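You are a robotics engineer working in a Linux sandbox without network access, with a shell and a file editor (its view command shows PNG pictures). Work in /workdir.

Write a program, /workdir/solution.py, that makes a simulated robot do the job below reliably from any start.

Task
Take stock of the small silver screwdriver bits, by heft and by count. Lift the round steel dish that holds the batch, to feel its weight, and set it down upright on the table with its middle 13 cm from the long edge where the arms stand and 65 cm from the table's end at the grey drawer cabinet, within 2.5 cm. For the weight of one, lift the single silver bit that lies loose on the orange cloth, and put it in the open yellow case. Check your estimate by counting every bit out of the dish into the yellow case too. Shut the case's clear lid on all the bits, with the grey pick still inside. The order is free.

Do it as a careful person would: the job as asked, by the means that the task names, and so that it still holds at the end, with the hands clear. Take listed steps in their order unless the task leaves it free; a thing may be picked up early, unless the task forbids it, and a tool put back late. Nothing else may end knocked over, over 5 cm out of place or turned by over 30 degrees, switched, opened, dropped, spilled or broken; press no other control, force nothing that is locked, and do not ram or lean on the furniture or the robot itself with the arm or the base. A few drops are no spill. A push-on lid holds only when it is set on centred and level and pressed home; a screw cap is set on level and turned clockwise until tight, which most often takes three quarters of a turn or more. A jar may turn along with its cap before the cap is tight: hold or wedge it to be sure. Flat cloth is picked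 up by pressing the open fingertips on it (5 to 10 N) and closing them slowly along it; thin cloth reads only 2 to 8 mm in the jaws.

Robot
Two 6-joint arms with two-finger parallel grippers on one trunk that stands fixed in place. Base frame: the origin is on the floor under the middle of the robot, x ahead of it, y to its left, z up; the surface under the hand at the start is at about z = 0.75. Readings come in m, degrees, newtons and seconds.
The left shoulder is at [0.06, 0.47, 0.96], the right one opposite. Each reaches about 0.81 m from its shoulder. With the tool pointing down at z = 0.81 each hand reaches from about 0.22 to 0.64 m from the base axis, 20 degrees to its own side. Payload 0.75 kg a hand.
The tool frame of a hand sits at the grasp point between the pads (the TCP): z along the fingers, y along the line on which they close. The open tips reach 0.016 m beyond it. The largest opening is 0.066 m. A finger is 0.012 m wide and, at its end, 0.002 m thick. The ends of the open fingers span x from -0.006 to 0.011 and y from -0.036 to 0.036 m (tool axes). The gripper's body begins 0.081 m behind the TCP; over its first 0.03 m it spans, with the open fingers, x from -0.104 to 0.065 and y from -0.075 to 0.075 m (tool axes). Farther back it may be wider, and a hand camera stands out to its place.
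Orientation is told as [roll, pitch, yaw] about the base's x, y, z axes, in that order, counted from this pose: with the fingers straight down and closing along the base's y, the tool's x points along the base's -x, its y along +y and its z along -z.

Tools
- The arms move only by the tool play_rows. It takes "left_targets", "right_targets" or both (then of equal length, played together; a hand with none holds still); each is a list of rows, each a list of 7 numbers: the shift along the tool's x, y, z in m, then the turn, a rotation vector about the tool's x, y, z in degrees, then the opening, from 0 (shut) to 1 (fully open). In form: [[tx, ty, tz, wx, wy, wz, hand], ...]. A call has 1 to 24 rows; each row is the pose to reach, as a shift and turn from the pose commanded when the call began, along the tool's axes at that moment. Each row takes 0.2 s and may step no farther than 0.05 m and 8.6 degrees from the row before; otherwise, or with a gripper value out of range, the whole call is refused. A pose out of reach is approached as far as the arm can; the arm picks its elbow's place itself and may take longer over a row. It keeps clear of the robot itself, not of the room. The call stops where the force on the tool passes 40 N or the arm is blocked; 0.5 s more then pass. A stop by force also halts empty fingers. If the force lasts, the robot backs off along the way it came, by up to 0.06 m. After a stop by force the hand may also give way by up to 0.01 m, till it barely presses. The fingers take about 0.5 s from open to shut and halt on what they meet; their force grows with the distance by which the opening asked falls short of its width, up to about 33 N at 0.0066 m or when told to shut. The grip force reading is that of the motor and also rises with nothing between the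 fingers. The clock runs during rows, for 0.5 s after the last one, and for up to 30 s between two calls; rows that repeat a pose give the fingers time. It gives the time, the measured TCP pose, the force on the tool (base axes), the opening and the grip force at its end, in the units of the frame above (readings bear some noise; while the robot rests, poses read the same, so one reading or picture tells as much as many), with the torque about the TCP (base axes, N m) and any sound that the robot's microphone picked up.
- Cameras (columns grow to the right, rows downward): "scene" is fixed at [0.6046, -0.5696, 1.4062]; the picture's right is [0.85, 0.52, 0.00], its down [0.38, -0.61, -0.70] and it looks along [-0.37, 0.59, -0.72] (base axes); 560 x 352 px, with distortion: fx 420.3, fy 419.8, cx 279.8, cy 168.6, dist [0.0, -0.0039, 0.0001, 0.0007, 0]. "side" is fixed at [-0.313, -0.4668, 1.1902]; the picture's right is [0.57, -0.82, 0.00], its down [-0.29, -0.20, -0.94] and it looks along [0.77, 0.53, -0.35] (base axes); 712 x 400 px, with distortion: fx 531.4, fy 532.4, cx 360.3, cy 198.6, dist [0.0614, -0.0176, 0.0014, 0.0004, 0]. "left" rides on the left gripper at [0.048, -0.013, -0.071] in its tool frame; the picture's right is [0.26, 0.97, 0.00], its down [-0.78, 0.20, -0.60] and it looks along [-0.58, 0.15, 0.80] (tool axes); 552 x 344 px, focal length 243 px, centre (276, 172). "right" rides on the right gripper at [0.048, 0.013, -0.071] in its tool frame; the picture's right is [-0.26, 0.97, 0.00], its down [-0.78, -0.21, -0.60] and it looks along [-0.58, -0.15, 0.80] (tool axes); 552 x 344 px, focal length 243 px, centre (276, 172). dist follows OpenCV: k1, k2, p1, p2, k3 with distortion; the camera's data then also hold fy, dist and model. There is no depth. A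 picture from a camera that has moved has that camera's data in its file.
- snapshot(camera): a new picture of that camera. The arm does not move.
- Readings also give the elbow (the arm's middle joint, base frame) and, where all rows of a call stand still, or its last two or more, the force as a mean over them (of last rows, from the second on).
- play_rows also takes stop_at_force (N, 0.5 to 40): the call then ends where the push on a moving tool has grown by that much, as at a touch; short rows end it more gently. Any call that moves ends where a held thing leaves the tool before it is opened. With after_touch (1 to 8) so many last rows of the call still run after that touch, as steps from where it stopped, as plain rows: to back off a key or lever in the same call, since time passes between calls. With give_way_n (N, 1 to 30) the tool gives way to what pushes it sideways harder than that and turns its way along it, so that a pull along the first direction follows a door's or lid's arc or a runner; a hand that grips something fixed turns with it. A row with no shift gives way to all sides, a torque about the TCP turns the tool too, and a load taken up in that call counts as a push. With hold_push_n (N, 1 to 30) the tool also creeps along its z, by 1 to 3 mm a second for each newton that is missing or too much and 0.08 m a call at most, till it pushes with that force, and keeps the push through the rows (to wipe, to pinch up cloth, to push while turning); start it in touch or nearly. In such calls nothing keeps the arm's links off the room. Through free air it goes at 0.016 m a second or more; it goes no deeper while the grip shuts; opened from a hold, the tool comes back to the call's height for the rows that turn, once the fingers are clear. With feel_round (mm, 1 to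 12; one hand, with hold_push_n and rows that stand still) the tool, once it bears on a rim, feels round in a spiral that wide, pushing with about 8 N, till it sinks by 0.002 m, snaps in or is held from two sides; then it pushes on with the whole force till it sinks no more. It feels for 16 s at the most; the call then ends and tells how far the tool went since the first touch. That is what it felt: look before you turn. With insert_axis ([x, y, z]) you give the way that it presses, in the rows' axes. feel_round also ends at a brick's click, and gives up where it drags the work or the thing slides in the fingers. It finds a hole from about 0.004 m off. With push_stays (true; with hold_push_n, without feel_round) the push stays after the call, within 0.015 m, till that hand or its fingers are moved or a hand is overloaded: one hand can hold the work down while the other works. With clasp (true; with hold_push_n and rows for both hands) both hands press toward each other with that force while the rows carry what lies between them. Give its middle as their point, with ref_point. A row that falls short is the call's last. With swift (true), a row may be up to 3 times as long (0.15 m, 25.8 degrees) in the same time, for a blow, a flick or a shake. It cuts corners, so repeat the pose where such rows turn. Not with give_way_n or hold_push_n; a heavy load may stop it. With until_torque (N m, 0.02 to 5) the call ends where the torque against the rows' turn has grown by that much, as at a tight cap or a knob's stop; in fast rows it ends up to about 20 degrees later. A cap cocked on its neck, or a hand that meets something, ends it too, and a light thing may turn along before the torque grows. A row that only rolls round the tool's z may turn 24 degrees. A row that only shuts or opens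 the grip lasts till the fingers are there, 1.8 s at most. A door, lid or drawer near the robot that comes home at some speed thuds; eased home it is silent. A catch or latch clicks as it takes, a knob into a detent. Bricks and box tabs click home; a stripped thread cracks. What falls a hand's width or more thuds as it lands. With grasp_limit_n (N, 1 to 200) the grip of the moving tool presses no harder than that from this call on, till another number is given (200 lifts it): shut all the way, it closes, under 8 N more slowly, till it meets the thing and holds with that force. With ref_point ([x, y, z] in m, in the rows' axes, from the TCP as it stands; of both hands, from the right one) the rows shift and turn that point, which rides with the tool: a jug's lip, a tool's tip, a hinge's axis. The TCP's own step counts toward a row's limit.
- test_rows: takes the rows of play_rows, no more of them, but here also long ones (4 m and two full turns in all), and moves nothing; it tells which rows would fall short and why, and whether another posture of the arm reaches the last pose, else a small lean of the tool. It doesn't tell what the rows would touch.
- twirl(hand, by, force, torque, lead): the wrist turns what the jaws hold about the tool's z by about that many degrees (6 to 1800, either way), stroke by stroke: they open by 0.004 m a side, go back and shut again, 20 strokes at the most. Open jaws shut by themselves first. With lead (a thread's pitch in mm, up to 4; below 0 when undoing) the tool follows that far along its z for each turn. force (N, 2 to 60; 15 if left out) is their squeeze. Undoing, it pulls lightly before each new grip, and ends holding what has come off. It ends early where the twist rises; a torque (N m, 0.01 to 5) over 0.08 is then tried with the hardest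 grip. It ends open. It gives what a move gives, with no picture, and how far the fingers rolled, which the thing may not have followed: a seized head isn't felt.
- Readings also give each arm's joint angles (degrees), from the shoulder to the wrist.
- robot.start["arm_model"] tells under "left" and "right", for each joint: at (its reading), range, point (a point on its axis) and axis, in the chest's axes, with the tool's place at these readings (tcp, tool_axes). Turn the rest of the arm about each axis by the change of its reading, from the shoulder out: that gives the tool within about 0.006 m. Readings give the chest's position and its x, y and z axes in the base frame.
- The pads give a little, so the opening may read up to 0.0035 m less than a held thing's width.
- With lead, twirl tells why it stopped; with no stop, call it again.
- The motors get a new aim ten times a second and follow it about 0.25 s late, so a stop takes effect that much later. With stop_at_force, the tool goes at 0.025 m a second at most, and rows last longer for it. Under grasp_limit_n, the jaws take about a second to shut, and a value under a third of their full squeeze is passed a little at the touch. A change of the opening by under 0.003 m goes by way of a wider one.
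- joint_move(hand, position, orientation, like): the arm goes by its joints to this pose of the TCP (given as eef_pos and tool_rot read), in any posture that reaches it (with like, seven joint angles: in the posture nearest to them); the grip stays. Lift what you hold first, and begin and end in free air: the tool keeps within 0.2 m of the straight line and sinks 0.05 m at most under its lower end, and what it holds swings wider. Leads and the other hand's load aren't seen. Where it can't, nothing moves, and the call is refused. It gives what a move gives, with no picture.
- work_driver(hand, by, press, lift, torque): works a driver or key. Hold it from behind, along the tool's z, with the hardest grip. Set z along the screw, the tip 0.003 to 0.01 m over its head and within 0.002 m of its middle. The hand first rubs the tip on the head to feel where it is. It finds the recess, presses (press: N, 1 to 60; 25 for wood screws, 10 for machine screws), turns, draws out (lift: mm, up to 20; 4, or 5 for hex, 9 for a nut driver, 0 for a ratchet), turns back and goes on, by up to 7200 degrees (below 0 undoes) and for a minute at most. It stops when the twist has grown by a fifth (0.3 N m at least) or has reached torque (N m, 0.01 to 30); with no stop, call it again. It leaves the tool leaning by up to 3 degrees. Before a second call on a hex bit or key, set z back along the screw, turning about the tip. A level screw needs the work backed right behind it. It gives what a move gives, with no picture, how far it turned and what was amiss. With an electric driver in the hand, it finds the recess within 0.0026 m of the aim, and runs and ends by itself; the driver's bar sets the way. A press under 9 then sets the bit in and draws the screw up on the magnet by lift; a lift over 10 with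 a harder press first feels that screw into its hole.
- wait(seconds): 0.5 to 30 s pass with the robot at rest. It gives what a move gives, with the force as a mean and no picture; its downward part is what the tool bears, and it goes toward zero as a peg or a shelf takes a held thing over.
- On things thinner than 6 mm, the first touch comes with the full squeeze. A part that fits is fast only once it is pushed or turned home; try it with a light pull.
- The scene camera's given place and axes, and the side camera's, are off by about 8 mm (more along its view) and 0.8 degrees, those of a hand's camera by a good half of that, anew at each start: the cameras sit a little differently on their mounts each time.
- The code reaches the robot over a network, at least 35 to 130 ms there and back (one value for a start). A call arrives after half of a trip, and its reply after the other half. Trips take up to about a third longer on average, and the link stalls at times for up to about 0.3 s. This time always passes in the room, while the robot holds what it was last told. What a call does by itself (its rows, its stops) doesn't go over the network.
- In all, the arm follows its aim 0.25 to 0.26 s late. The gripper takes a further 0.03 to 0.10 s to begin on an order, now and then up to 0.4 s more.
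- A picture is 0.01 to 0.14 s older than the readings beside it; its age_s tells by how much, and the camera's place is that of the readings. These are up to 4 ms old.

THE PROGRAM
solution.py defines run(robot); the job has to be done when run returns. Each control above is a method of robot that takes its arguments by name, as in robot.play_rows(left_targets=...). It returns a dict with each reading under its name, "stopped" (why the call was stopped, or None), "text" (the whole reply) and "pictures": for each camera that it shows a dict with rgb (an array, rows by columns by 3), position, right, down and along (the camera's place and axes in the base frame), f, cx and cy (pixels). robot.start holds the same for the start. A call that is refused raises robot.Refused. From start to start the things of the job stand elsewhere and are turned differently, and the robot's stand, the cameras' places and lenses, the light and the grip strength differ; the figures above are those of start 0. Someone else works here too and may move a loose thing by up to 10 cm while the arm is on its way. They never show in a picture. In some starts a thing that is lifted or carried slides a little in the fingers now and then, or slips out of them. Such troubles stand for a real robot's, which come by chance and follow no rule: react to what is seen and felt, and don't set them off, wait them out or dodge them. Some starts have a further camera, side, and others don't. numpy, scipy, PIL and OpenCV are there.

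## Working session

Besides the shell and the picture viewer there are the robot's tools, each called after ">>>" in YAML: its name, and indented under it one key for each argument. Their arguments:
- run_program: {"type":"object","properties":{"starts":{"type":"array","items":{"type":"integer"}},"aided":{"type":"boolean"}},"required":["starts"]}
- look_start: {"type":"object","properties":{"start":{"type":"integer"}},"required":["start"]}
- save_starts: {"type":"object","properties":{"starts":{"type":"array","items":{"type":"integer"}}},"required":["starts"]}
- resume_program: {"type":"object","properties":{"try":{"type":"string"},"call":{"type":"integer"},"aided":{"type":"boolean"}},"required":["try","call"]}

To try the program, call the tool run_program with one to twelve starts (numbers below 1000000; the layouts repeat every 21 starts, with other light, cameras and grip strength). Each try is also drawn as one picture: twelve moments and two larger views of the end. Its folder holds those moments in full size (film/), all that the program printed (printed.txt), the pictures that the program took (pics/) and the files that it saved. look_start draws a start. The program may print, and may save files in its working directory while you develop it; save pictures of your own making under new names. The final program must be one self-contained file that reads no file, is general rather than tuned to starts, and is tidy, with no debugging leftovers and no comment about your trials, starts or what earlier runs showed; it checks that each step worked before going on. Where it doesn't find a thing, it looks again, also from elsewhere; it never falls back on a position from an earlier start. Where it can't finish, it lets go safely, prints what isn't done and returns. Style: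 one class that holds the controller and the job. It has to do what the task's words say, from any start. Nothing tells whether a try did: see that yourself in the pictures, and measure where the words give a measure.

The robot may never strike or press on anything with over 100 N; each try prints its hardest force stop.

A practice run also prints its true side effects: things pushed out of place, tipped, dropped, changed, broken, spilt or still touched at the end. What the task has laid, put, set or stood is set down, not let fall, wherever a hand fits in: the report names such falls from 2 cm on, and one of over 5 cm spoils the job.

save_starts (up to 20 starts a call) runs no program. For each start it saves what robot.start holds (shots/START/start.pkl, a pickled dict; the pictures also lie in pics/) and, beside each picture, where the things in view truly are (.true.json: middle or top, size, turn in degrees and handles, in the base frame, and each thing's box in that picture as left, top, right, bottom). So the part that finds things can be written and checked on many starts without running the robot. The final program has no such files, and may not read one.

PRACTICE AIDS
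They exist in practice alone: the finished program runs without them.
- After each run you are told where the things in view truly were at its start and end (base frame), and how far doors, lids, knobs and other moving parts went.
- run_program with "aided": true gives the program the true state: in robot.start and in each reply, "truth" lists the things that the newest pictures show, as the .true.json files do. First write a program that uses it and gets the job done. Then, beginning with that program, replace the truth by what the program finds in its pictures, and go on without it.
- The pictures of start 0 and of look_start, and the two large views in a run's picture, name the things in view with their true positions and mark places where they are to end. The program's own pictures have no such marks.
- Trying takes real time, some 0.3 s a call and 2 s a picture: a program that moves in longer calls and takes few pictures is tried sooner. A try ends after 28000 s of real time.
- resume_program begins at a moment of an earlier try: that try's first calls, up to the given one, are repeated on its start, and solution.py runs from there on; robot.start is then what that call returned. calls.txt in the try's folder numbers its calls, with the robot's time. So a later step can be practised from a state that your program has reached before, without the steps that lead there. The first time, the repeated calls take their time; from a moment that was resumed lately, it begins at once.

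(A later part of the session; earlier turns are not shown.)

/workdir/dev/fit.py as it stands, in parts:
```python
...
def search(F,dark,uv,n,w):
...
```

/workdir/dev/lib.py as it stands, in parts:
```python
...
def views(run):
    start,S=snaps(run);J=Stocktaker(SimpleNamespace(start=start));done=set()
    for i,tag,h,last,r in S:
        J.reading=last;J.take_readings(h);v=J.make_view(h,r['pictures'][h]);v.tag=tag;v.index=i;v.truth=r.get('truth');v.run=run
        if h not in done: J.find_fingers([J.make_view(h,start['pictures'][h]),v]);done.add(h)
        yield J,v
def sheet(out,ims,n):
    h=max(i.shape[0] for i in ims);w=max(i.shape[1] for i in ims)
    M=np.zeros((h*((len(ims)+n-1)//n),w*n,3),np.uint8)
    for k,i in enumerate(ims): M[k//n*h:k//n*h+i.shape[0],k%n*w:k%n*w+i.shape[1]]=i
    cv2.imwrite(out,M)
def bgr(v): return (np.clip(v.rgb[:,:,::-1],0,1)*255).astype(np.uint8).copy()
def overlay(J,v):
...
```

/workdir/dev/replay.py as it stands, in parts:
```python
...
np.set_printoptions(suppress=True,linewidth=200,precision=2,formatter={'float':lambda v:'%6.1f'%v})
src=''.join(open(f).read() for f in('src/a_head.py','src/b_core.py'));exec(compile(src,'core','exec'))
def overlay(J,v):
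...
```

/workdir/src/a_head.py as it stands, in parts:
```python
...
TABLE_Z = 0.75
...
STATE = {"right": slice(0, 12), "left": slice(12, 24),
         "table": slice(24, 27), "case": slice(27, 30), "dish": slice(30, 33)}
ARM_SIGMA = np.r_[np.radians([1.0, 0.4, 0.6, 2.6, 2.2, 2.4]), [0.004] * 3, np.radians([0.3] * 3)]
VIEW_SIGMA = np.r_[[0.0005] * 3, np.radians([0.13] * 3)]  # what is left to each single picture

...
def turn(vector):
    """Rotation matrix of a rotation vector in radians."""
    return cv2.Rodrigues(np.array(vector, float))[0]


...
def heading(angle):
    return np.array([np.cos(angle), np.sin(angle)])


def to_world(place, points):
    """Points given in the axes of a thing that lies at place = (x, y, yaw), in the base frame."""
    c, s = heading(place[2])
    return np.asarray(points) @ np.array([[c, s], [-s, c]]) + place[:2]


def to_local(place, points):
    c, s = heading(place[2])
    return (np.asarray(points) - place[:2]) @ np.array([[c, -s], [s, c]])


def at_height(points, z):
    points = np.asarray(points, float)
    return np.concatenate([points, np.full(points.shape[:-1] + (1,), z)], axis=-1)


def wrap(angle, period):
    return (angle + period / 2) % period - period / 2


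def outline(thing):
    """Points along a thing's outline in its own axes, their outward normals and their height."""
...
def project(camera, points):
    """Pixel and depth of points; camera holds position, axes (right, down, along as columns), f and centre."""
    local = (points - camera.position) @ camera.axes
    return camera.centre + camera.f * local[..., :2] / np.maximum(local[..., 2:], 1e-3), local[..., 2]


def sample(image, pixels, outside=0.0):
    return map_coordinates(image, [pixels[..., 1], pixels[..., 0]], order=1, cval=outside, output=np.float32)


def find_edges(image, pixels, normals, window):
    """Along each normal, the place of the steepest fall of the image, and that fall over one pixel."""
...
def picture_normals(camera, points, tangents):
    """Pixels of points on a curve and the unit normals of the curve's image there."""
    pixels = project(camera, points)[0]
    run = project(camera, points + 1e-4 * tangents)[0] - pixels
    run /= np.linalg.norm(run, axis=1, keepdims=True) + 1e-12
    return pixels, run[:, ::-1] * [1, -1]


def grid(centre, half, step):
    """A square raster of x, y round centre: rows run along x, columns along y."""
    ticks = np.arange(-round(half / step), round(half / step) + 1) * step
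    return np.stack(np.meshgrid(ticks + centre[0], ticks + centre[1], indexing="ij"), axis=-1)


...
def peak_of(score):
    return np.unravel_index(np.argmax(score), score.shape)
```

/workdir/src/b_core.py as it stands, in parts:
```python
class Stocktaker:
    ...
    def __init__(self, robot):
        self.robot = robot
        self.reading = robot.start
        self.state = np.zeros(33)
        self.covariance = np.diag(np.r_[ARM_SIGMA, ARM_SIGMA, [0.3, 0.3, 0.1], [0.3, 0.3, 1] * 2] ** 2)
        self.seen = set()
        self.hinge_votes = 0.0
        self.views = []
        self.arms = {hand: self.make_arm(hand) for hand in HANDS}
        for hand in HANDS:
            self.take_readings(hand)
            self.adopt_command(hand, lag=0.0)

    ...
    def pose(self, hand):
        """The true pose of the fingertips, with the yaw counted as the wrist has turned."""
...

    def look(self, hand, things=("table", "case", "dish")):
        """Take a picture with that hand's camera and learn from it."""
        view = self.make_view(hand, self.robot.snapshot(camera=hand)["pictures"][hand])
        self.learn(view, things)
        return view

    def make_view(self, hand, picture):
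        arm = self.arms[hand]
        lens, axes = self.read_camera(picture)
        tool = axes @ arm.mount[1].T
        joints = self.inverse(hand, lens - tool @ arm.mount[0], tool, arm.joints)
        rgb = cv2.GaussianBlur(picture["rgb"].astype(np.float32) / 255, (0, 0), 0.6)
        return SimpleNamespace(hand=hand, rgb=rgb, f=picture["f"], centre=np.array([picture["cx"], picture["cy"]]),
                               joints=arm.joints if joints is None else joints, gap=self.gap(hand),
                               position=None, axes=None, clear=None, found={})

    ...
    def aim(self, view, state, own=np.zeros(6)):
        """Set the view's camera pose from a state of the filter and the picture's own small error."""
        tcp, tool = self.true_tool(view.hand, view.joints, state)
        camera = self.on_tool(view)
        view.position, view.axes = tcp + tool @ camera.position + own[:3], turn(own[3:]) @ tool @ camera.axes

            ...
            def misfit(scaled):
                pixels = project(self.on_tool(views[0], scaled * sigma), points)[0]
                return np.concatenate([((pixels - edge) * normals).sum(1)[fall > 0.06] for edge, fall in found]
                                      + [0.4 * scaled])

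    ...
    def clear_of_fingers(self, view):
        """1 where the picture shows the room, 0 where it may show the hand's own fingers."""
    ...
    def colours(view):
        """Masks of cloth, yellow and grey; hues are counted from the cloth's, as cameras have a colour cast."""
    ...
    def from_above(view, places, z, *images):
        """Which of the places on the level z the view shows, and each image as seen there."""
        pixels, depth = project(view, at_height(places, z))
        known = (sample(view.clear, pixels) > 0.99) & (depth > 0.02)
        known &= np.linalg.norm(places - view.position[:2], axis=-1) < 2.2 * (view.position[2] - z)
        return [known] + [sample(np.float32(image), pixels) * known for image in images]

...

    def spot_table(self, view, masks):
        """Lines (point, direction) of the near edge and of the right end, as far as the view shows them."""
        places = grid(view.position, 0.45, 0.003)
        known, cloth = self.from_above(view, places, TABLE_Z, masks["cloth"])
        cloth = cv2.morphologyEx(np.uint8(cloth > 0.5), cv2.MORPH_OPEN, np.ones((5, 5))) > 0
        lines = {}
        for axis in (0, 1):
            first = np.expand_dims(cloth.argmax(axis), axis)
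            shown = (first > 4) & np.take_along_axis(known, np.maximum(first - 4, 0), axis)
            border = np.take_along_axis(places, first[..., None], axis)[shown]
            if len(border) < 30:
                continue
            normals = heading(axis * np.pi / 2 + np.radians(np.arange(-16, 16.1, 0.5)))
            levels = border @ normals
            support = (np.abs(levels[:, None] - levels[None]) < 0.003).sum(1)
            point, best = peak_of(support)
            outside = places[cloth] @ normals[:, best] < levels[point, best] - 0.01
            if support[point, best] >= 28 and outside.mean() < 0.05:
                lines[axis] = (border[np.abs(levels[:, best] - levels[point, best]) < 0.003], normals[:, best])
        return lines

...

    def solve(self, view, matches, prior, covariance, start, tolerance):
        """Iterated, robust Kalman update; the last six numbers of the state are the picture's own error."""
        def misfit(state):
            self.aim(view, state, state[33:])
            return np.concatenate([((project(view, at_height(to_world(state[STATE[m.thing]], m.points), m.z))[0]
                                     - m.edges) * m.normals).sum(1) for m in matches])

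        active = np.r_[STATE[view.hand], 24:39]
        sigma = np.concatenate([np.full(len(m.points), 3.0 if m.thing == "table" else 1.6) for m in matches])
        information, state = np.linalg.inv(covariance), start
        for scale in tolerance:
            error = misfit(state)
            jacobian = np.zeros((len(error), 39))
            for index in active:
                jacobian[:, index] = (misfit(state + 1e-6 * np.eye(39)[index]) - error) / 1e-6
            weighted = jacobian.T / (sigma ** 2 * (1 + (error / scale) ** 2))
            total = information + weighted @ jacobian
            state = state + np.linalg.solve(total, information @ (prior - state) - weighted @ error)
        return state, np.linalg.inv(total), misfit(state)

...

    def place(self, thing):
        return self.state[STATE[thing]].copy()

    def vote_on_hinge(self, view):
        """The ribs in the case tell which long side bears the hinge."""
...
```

View /workdir/view/a.png

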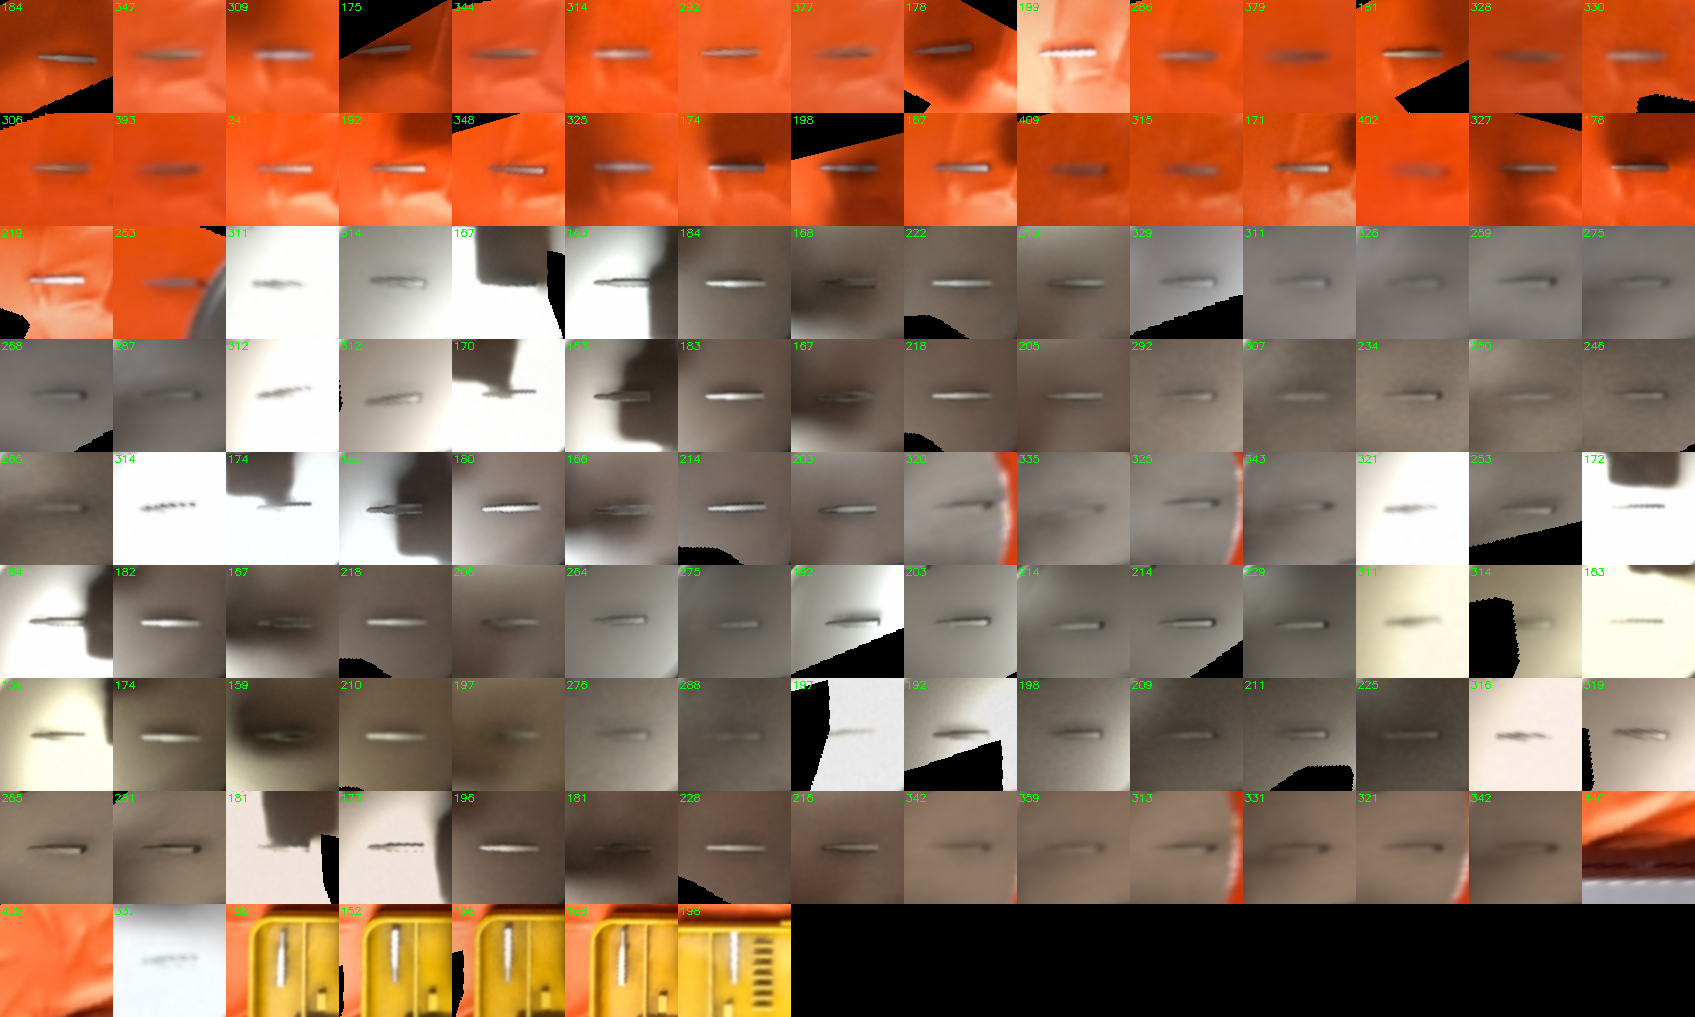

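```bash
cd /workdir && python - <<'EOF'
b=open('src/b_core.py').read()
i=b.index('    def spot_table(');j=b.index('    def solve(')
b=b[:i]+'''    def spot_table(self, view, masks, axis):
        """Points on the near edge (axis 0) or on the right end (axis 1) of the cloth and their normal, or None."""
        places = grid(view.position, 0.45, 0.003)
        known, cloth = self.from_above(view, places, TABLE_Z, masks["cloth"])
        cloth = cv2.morphologyEx(np.uint8(cloth > 0.5), cv2.MORPH_OPEN, np.ones((5, 5))) > 0
        first = np.expand_dims(cloth.argmax(axis), axis)
        shown = (first > 5) & np.take_along_axis(known, np.maximum(first - 5, 0), axis)
        border = np.take_along_axis(places, first[..., None], axis)[shown]
        if len(border) < 40:
            return None
        normals = heading(axis * np.pi / 2 + np.radians(np.arange(-16, 16.1, 0.5)))
        levels = border @ normals
        support = (np.abs(levels[:, None] - levels[None]) < 0.003).sum(1)
        point, best = peak_of(support)
        beyond = known & (places @ normals[:, best] < levels[point, best] - 0.008)
        if support[point, best] < 40 or beyond.sum() < 300 or cloth[beyond].mean() > 0.04:
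            return None
        return border[np.abs(levels[:, best] - levels[point, best]) < 0.003], normals[:, best]

    def match(self, view, thing, place, window, part=slice(None)):
        """Outline points of the thing (own axes), the edges found near them in the picture, and the normals."""
        red, green, blue = cv2.split(view.rgb)
        image = {"table": red - green, "case": green - blue, "dish": blue - red}[thing]
        points, normals, z = outline(thing)
        points, normals = points[part], normals[part]
        world = at_height(to_world(place, points), z)
        tangents = at_height(to_world(place * [0, 0, 1], normals[:, ::-1] * [1, -1]), 0)
        pixels, normals = picture_normals(view, world, tangents)
        edges, fall = find_edges(image, pixels, normals, window)
        shown = (sample(view.clear, pixels) > 0.99)
        shown &= np.linalg.norm(world - view.position, axis=1) < 2.4 * (view.position[2] - z)
        good = shown & (fall > 0.03) & (sample(view.clear, edges) > 0.99)
        return SimpleNamespace(thing=thing, points=points[good], z=z, edges=edges[good], normals=normals[good],
                               shown=shown.sum())

'''+b[j:]
i=b.index('    def solve(');j=b.index('    def place(self')
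b=b[:i]+'''    def misfit(self, view, matches, state):
        """Pixels between outlines and edges; the last six numbers of the state are the picture's own error."""
        self.aim(view, state, state[33:])
        return np.concatenate([((project(view, at_height(to_world(state[STATE[m.thing]], m.points), m.z))[0]
                                 - m.edges) * m.normals).sum(1) for m in matches])

    def solve(self, view, matches, prior, covariance, start, tolerances):
        """Iterated Kalman update that heeds edges less the farther they lie beyond each tolerance in turn."""
        sigma = np.concatenate([np.full(len(m.points), 3.0 if m.thing == "table" else 1.6) for m in matches])
        information, state = np.linalg.inv(covariance), start
        for tolerance in tolerances:
            error = self.misfit(view, matches, state)
            jacobian = np.zeros((len(error), 39))
            for index in np.r_[STATE[view.hand], 24:39]:
                jacobian[:, index] = (self.misfit(view, matches, state + 1e-6 * np.eye(39)[index]) - error) / 1e-6
            weighted = jacobian.T / (sigma ** 2 * (1 + (error / tolerance) ** 2))
            total = information + weighted @ jacobian
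            state = state + np.linalg.solve(total, information @ (prior - state) - weighted @ error)
        self.aim(view, state, state[33:])
        return state, np.linalg.inv(total)

    def update(self, view, matches, covariance, start, tolerances):
        state, covariance = self.solve(view, matches, np.r_[self.state, view.own], covariance, start, tolerances)
        self.state, view.own, view.covariance = state[:33], state[33:], covariance

    def learn(self, view, things):
        """Find the things in the view; update their places and the arm's calibration."""
        view.clear = self.clear_of_fingers(view)
        view.own = np.zeros(6)
        view.covariance = np.diag(np.r_[np.zeros(33), VIEW_SIGMA ** 2])
        view.covariance[:33, :33] = self.covariance + np.diag(np.r_[ARM_SIGMA, ARM_SIGMA, np.zeros(9)] * 0.02) ** 2
        self.aim(view, self.state)
        view.masks = self.colours(view)
        for thing in things:
            if thing == "table":
                self.learn_table(view)
            elif self.learn_thing(view, thing):
                view.found[thing] = self.place(thing)
            self.aim(view, self.state, view.own)
        self.covariance = view.covariance[:33, :33]
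        if "case" in view.found:
            self.vote_on_hinge(view)

    def learn_table(self, view):
        points, normals, _ = outline("table")
        for axis, name in enumerate(("edge", "end")):
            line = self.spot_table(view, view.masks, axis)
            if line is None:
                continue
            border, normal = line
            if name not in self.seen:
                self.state[24 + axis] += np.median(to_local(self.place("table"), border)[:, axis])
            elif np.median(np.abs(to_local(self.place("table"), border)[:, axis])) > 0.06:
                continue
            corner = self.place("table")[:2]
            place = np.r_[corner + normal * ((border - corner) @ normal).mean(),
                          np.arctan2(normal[1], normal[0]) - axis * np.pi / 2]
            apart = np.abs(points[:, None, 1 - axis] - to_local(place, border)[:, 1 - axis]).min(1)
            match = self.match(view, "table", place, 5, (normals[:, axis] < 0) & (apart < 0.003))
            if len(match.points) >= 8:
                self.update(view, [match], view.covariance, np.r_[self.state, view.own], (100, 20, 5, 2, 1))
                self.seen.add(name)

    def learn_thing(self, view, thing):
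        """Fit the thing's outline as if it might have been moved; hold it to its known place if it has not."""
        own, prior = STATE[thing], np.r_[self.state, view.own]
        spotted = (self.spot_case if thing == "case" else self.spot_dish)(view, view.masks)
        if spotted is None and thing not in self.seen:
            return False
        state, firm, loose = prior.copy(), view.covariance.copy(), view.covariance.copy()
        loose[own, own] += np.diag([0.1, 0.1, 0.7]) ** 2
        if spotted is not None:
            state[own] = np.r_[spotted[:2], prior[own][2] + wrap(spotted[2] - prior[own][2], np.pi)]
        wide = 4 + 0.004 * view.f / (view.position[2] - TABLE_Z)
        for window, tolerances in ((wide, (30, 8, 3)), (5, (2, 1)), (3, (2, 1))):
            match = self.match(view, thing, state[own], window)
            if len(match.points) < 25:
                return False
            state, covariance = self.solve(view, [match], prior, loose, state, tolerances)
        fitting = (np.abs(self.misfit(view, [match], state)) < 1.5).sum()
        view.quality[thing] = (spotted is not None, int(fitting), int(match.shown))
        if fitting < max(25, (0.75 if spotted is None else 0.6) * match.shown):
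            return False
        slack = np.diag([0.0004, 0.0004, 0.003]) ** 2
        shift = state[own] - prior[own]
        moved = shift @ np.linalg.solve(firm[own, own] + covariance[own, own] + 4 * slack, shift) > 14
        if moved and thing == "case":
            self.hinge_votes = min(self.hinge_votes, 0.5)
        firm[own, own] += slack
        self.update(view, [match], loose if moved or thing not in self.seen else firm, state, (2, 1, 1))
        view.quality[thing] += (bool(moved),)
        self.seen.add(thing)
        return True

'''+b[j:]
b=b.replace("clear=None, found={})","clear=None, found={}, quality={})")
b=b.replace("        self.views = []\n","")
b=b.replace("        self.seen = set()\n","        self.state[STATE[\"table\"]] = 0.2, -0.6, 0.0  # only a point to start the search for the corner from\n        self.seen = set()\n")
b=b.replace('def look(self, hand, things=("table", "case", "dish")):','def look(self, hand, things=("case", "dish")):')
open('src/b_core.py','w').write(b)
EOF
cat > dev/rp.py <<'EOF'
exec(open('dev/lib.py').read())
ims=[]
for run in sys.argv[2:]:
    for J,v in views(run):
        start=J.robot.start;d=np.array([t for t in start['truth'] if t['name'][:5]=='steel'][0]['centre'][:2])
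        t=time.time();J.learn(v,(('table',) if v.position is None and J.pose(v.hand)[2]>0.94 else ())+('case','dish'))
        print(run[4:],'%3d %-8s'%(v.index,v.tag),'%-12s'%''.join(sorted(s[:2] for s in J.seen)),'tab',(J.place('table')-[*(d+[-.144,-.3]),0])*[1e3,1e3,57],'case',(J.place('case')-[*(d+[.0205,.19]),0])*[1e3,1e3,57],'dish',(J.place('dish')[:2]-d)*1e3,{k[0]:tuple(map(int,q)) for k,q in v.quality.items()})
        import re
        if re.search(sys.argv[1],v.tag):ims.append(cv2.resize(overlay(J,v),None,fx=.75,fy=.75,interpolation=cv2.INTER_AREA))
if ims:sheet('view/a.png',ims[:20],4)
EOF
python dev/rp.py _s 005_start8 006_start1 | cut -c1-175
```

```text
start8   3 right_s0              tab [  14.0 -200.0    0.0] case [-350.5  -90.0    0.0] dish [-330.0  100.0] {}
start8   4 left_s0  ca           tab [  14.0 -200.0    0.0] case [  -6.9   -1.9   -0.7] dish [-330.0  100.0] {'c': (1, 50, 50, 0)}
start8   6 left_s1  ca           tab [  14.0 -200.0    0.0] case [ -10.1   -4.1   -0.8] dish [-330.0  100.0] {'c': (1, 69, 69, 0)}
start8   8 left_s2  cadi         tab [  14.0 -200.0    0.0] case [  -7.1   -3.3   -0.9] dish [ -10.4    3.5] {'c': (1, 88, 88, 0), 'd': (1, 89, 90, 0)}
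start8  10 left_s3  cadi         tab [  14.0 -200.0    0.0] case [  -7.0   -3.3   -0.8] dish [  -9.8    3.3] {'c': (1, 35, 36, 0)}
start8  12 right_s1 cadi         tab [  14.0 -200.0    0.0] case [  -7.0   -3.3   -0.8] dish [  -9.8    3.3] {}
start8  14 right_s2 cadien       tab [  14.5    6.0    2.5] case [  -7.0   -3.3   -0.8] dish [  -9.8    3.3] {'d': (1, 10, 35)}
start8  16 right_s3 cadien       tab [  23.2   -3.2    0.8] case [   0.2   -4.9   -0.3] dish [  -0.0   -2.9] {'c': (1, 62, 64, 0), 'd': (1, 81, 81, 0)}
start8  19 near0    cadien       tab [  22.8   -2.6    0.8] case [  -0.8   -4.1   -0.2] dish [  -0.8   -2.1] {'c': (1, 75, 75, 0)}
start8  21 near1    cadien       tab [  20.6   -2.5    0.9] case [  -1.3   -3.8   -0.1] dish [  -1.1   -1.9] {'c': (1, 66, 66, 0)}
start8  23 near2    cadien       tab [  30.2   -1.9    0.7] case [  -0.4   -4.2    0.1] dish [  -1.3   -1.7] {'c': (1, 78, 78, 0), 'd': (0, 31, 31, 0)}
start8  25 near3    cadien       tab [  32.7   -1.7    0.7] case [   0.0   -4.1   -0.1] dish [  -1.3   -1.6] {'c': (1, 73, 73, 0), 'd': (0, 3, 32)}
start8  27 near4    cadien       tab [  33.1   -1.7    0.7] case [   0.4   -4.0   -0.1] dish [  -1.3   -1.6] {'c': (0, 66, 66, 0)}
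start8  29 over     cadien       tab [  32.7   -1.8    0.7] case [   0.6   -4.1   -0.1] dish [  -1.2   -1.7] {'c': (0, 33, 33, 0)}
start8  31 low      cadien       tab [  32.3   -1.8    0.7] case [   0.6   -4.2   -0.1] dish [  -1.2   -1.7] {'c': (0, 25, 26, 0)}
start8  33 down     cadien       tab [  32.3   -1.8    0.7] case [   0.6   -4.2   -0.1] dish [  -1.2   -1.7] {}
start8  35 shut     cadien       tab [  32.3   -1.8    0.7] case [   0.6   -4.2   -0.1] dish [  -1.2   -1.7] {}
start8  37 up       cadien       tab [  32.1   -1.8    0.7] case [   0.5   -4.2   -0.1] dish [  -1.2   -1.7] {'c': (0, 43, 43, 0)}
start8  39 case     cadien       tab [  36.2   -1.4    0.6] case [   0.2   -4.1   -0.2] dish [  -1.4   -1.6] {'c': (1, 51, 53, 0)}
start8  41 case2    cadien       tab [  36.2   -1.4    0.6] case [   0.2   -4.0   -0.2] dish [  -1.4   -1.6] {'c': (0, 34, 44, 0)}
start8  43 case3    cadien       tab [  36.2   -1.4    0.6] case [   0.2   -4.0   -0.2] dish [  -1.4   -1.6] {'c': (0, 17, 37)}
start8  45 open     cadien       tab [  36.2   -1.4    0.6] case [   0.2   -4.0   -0.2] dish [  -1.4   -1.6] {'c': (0, 25, 41)}
start8  48 after    cadien       tab [  35.9   -1.4    0.6] case [  -0.1   -4.2   -0.1] dish [  -1.4   -1.5] {'c': (1, 72, 72, 0)}
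start1   3 right_s0 dien         tab [ -31.8    7.2   -3.7] case [-400.5  -40.0    0.0] dish [   8.0   -4.7] {'d': (1, 32, 33, 0)}
start1   4 left_s0  dien         tab [ -31.8    7.2   -3.7] case [-400.5  -40.0    0.0] dish [   8.0   -4.7] {'d': (1, 7, 36)}
start1   6 right_s1 dien         tab [ -34.5   -3.4   -0.1] case [-400.5  -40.0    0.0] dish [ -12.7   -2.6] {'d': (1, 90, 90, 0)}
start1   9 left_s1  dien         tab [ -34.5   -3.4   -0.1] case [-400.5  -40.0    0.0] dish [ -12.7   -2.6] {}
start1  11 near0    dien         tab [ -34.5   -3.4   -0.1] case [-400.5  -40.0    0.0] dish [ -12.7   -2.6] {}
start1  13 near1    dien         tab [ -34.5   -3.4   -0.1] case [-400.5  -40.0    0.0] dish [ -12.7   -2.6] {}
start1  15 d0       cadien       tab [ -34.4   -1.1    0.1] case [  -9.3   -2.5   -0.6] dish [ -12.3   -0.0] {'c': (1, 55, 55, 0), 'd': (1, 40, 40, 0)}
start1  17 d1       cadien       tab [ -34.4   -2.1   -0.1] case [  -7.9   -3.0   -0.5] dish [ -10.9   -1.0] {'c': (0, 35, 35, 0), 'd': (1, 0, 43)}
start1  20 d2       cadien       tab [ -34.4   -2.1   -0.1] case [  -7.9   -3.0   -0.5] dish [ -10.9   -1.0] {}
start1  22 d3       cadien       tab [ -34.4   -2.1   -0.1] case [  -7.9   -3.0   -0.5] dish [ -10.9   -1.0] {}
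start1  24 d4       cadien       tab [ -34.4   -2.1   -0.1] case [  -7.9   -3.0   -0.5] dish [ -10.9   -1.0] {}
start1  26 d5       cadien       tab [ -34.4   -2.1   -0.1] case [  -7.9   -3.0   -0.5] dish [ -10.9   -1.0] {}
start1  28 d6       cadien       tab [ -34.4   -2.1   -0.1] case [  -7.9   -3.0   -0.5] dish [ -10.9   -1.0] {}
start1  30 d7       cadien       tab [ -34.4   -2.1   -0.1] case [  -7.9   -3.0   -0.5] dish [ -10.9   -1.0] {}
start1  32 d8       cadien       tab [ -34.4   -2.1   -0.1] case [  -7.9   -3.0   -0.5] dish [ -10.9   -1.0] {}
start1  36 d9       cadien       tab [ -34.4   -2.2   -0.1] case [  -7.4   -3.3   -0.7] dish [ -21.6  346.7] {'d': (1, 44, 47, 1)}
start1  38 b0       cadien       tab [ -34.4   -3.0   -0.3] case [  -6.5   -3.8   -0.6] dish [ -19.6  341.8] {'c': (0, 27, 27, 0), 'd': (1, 58, 64, 0)}
start1  40 b1       cadien       tab [ -34.4   -3.0   -0.3] case [  -6.5   -3.8   -0.6] dish [ -19.6  341.8] {'c': (0, 19, 29), 'd': (1, 0, 53)}
start1  42 b2       cadien       tab [ -34.4   -3.0   -0.3] case [  -6.5   -3.8   -0.6] dish [ -19.6  341.8] {'c': (0, 65, 88), 'd': (1, 0, 58)}
start1  44 b3       cadien       tab [ -34.4   -3.0   -0.3] case [  -6.5   -3.8   -0.6] dish [ -19.6  341.8] {'c': (0, 28, 51), 'd': (1, 0, 47)}
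start1  46 b4       cadien       tab [ -34.4   -3.0   -0.3] case [  -6.5   -3.8   -0.6] dish [ -19.6  341.8] {}
start1  48 b5       cadien       tab [ -34.4   -3.0   -0.3] case [  -6.5   -3.8   -0.6] dish [ -19.6  341.8] {}
start1  52 b6       cadien       tab [ -34.3   -3.6   -0.5] case [  -5.5   -2.8   -0.3] dish [ -19.6  342.6] {'c': (1, 61, 61, 0)}
start1  54 b7       cadien       tab [ -34.3   -3.3   -0.5] case [  -6.2   -2.4   -0.9] dish [ -20.4  342.7] {'c': (0, 48, 55, 0)}
start1  59 l0       cadien       tab [ -34.3   -3.1   -0.4] case [  -7.1   -2.1   -0.8] dish [ -20.6  342.8] {'c': (1, 80, 82, 0), 'd': (1, 0, 38)}
start1  62 l1       cadien       tab [ -34.3   -3.1   -0.4] case [  -7.1   -2.1   -0.8] dish [ -20.6  342.8] {}
start1  64 l120     cadien       tab [ -34.3   -3.1   -0.4] case [  -7.1   -2.1   -0.8] dish [ -20.6  342.8] {}
start1  66 l100     cadien       tab [ -34.3   -3.1   -0.4] case [  -7.1   -2.1   -0.8] dish [ -20.6  342.8] {}
start1  68 l80      cadien       tab [ -34.3   -3.1   -0.4] case [  -7.1   -2.1   -0.8] dish [ -20.6  342.8] {}
start1  70 l60      cadien       tab [ -34.3   -3.1   -0.4] case [  -7.1   -2.1   -0.8] dish [ -20.6  342.8] {}
start1  72 l40      cadien       tab [ -34.3   -3.1   -0.4] case [  -7.1   -2.1   -0.8] dish [ -20.6  342.8] {}
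start1  74 l20      cadien       tab [ -34.3   -3.1   -0.4] case [  -7.1   -2.1   -0.8] dish [ -20.6  342.8] {}
start1  76 l5       cadien       tab [ -34.3   -3.1   -0.4] case [  -7.1   -2.1   -0.8] dish [ -20.6  342.8] {}
start1  78 p0.774   cadien       tab [ -34.3   -3.1   -0.4] case [  -7.1   -2.1   -0.8] dish [ -20.6  342.8] {}
start1  80 p0.77    cadien       tab [ -34.3   -3.1   -0.4] case [  -7.1   -2.1   -0.8] dish [ -20.6  342.8] {}
start1  82 p0.767   cadien       tab [ -34.3   -3.1   -0.4] case [  -7.1   -2.1   -0.8] dish [ -20.6  342.8] {}
start1  84 p0.764   cadien       tab [ -34.3   -3.1   -0.4] case [  -7.1   -2.1   -0.8] dish [ -20.6  342.8] {}
start1  86 p0.761   cadien       tab [ -34.3   -3.1   -0.4] case [  -7.1   -2.1   -0.8] dish [ -20.6  342.8] {}
start1  88 p0.758   cadien       tab [ -34.3   -3.1   -0.4] case [  -7.1   -2.1   -0.8] dish [ -20.6  342.8] {}
start1  91 end      cadien       tab [ -34.3   -3.1   -0.4] case [  -7.1   -2.1   -0.8] dish [ -20.6  342.8] {}
start1  93 end2     cadien       tab [ -34.3   -3.1   -0.4] case [  -7.1   -2.1   -0.8] dish [ -20.6  342.8] {}
```

View /workdir/view/a.png

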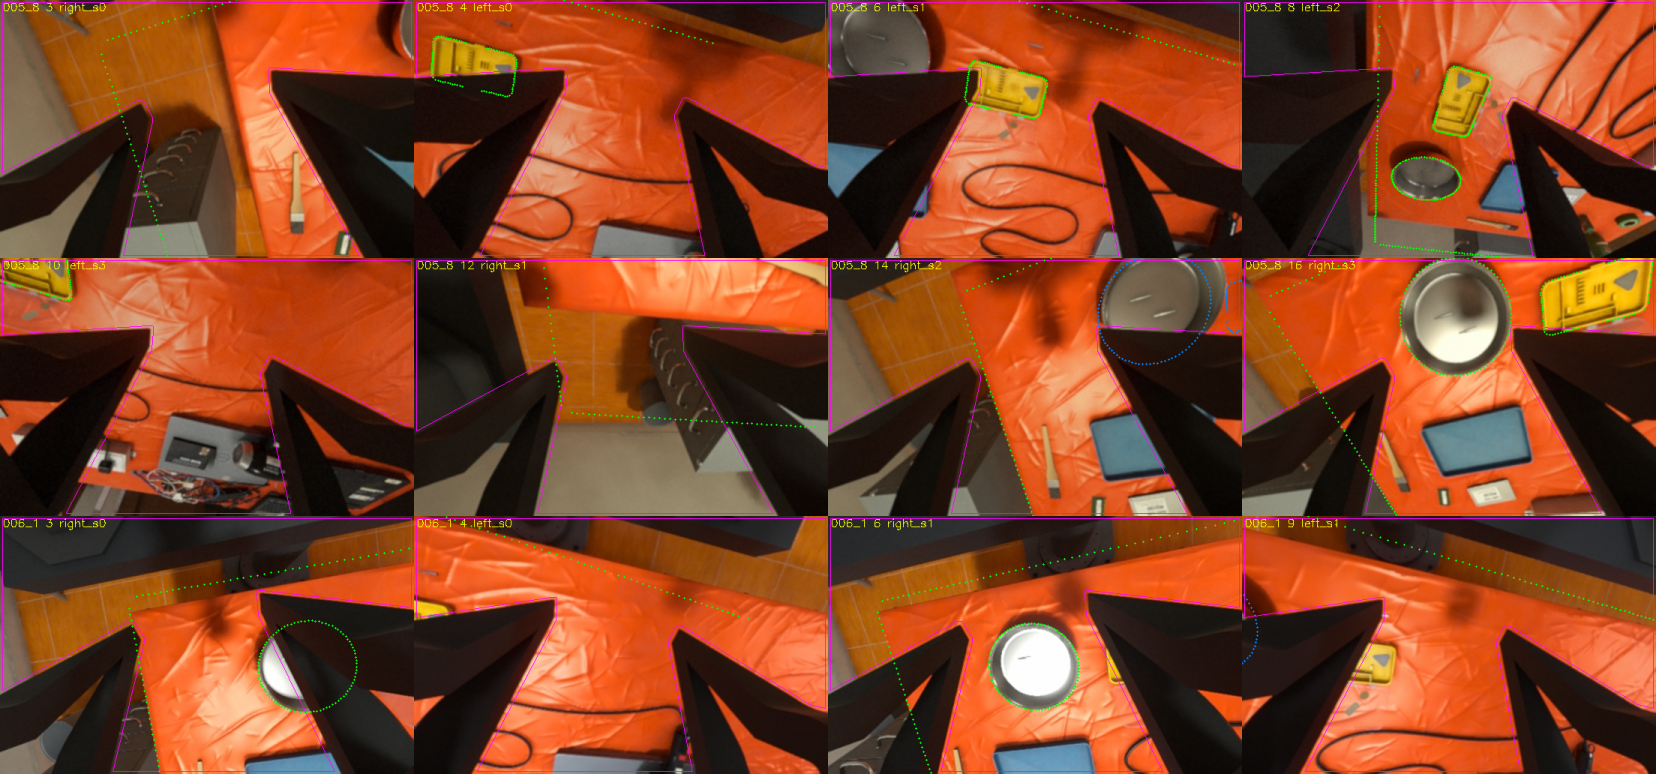

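```bash
cd /workdir && python - <<'EOF'
b=open('src/b_core.py').read()
b=b.replace("[0.3, 0.3, 0.1], [0.3, 0.3, 1] * 2] ** 2)","[0.3, 0.3, 0.1], LOOSE[\"case\"], LOOSE[\"dish\"]] ** 2)")
b=b.replace("loose[own, own] += np.diag([0.1, 0.1, 0.7]) ** 2","loose[own, own] += np.diag(LOOSE[thing]) ** 2")
b=b.replace("slack = np.diag([0.0004, 0.0004, 0.003]) ** 2","slack = np.diag(0.004 * np.array(LOOSE[thing])) ** 2")
open('src/b_core.py','w').write(b)
a=open('src/a_head.py').read()
a=a.replace("VIEW_SIGMA =","LOOSE = {\"case\": [0.1, 0.1, 0.7], \"dish\": [0.1, 0.1, 0.0001]}  # spread of a thing that may have been moved\nVIEW_SIGMA =")
open('src/a_head.py','w').write(a)
EOF
cat > dev/masks.py <<'EOF'
exec(open('dev/lib.py').read())
import re
ims=[]
for run in sys.argv[2:]:
    for J,v in views(run):
        if not re.search(sys.argv[1],v.tag):continue
        v.clear=J.clear_of_fingers(v);m=J.colours(v)
        hsv=cv2.cvtColor(cv2.GaussianBlur(v.rgb,(0,0),1),cv2.COLOR_RGB2HSV);h=wrap(hsv[...,0],360)
        a=cv2.applyColorMap(np.uint8(np.clip((h-5)*7,0,255)),cv2.COLORMAP_JET)
        b=np.dstack([m['grey'],m['yellow'],m['cloth']]).astype(np.uint8)*255
        ims+=[cv2.resize(x,None,fx=.55,fy=.55,interpolation=cv2.INTER_AREA) for x in(bgr(v),a,b)]
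sheet('view/a.png',ims[:42],6)
EOF
python dev/masks.py '_s[01]$' 005_start8 006_start1 006_start0
```

```text
(no output)
```

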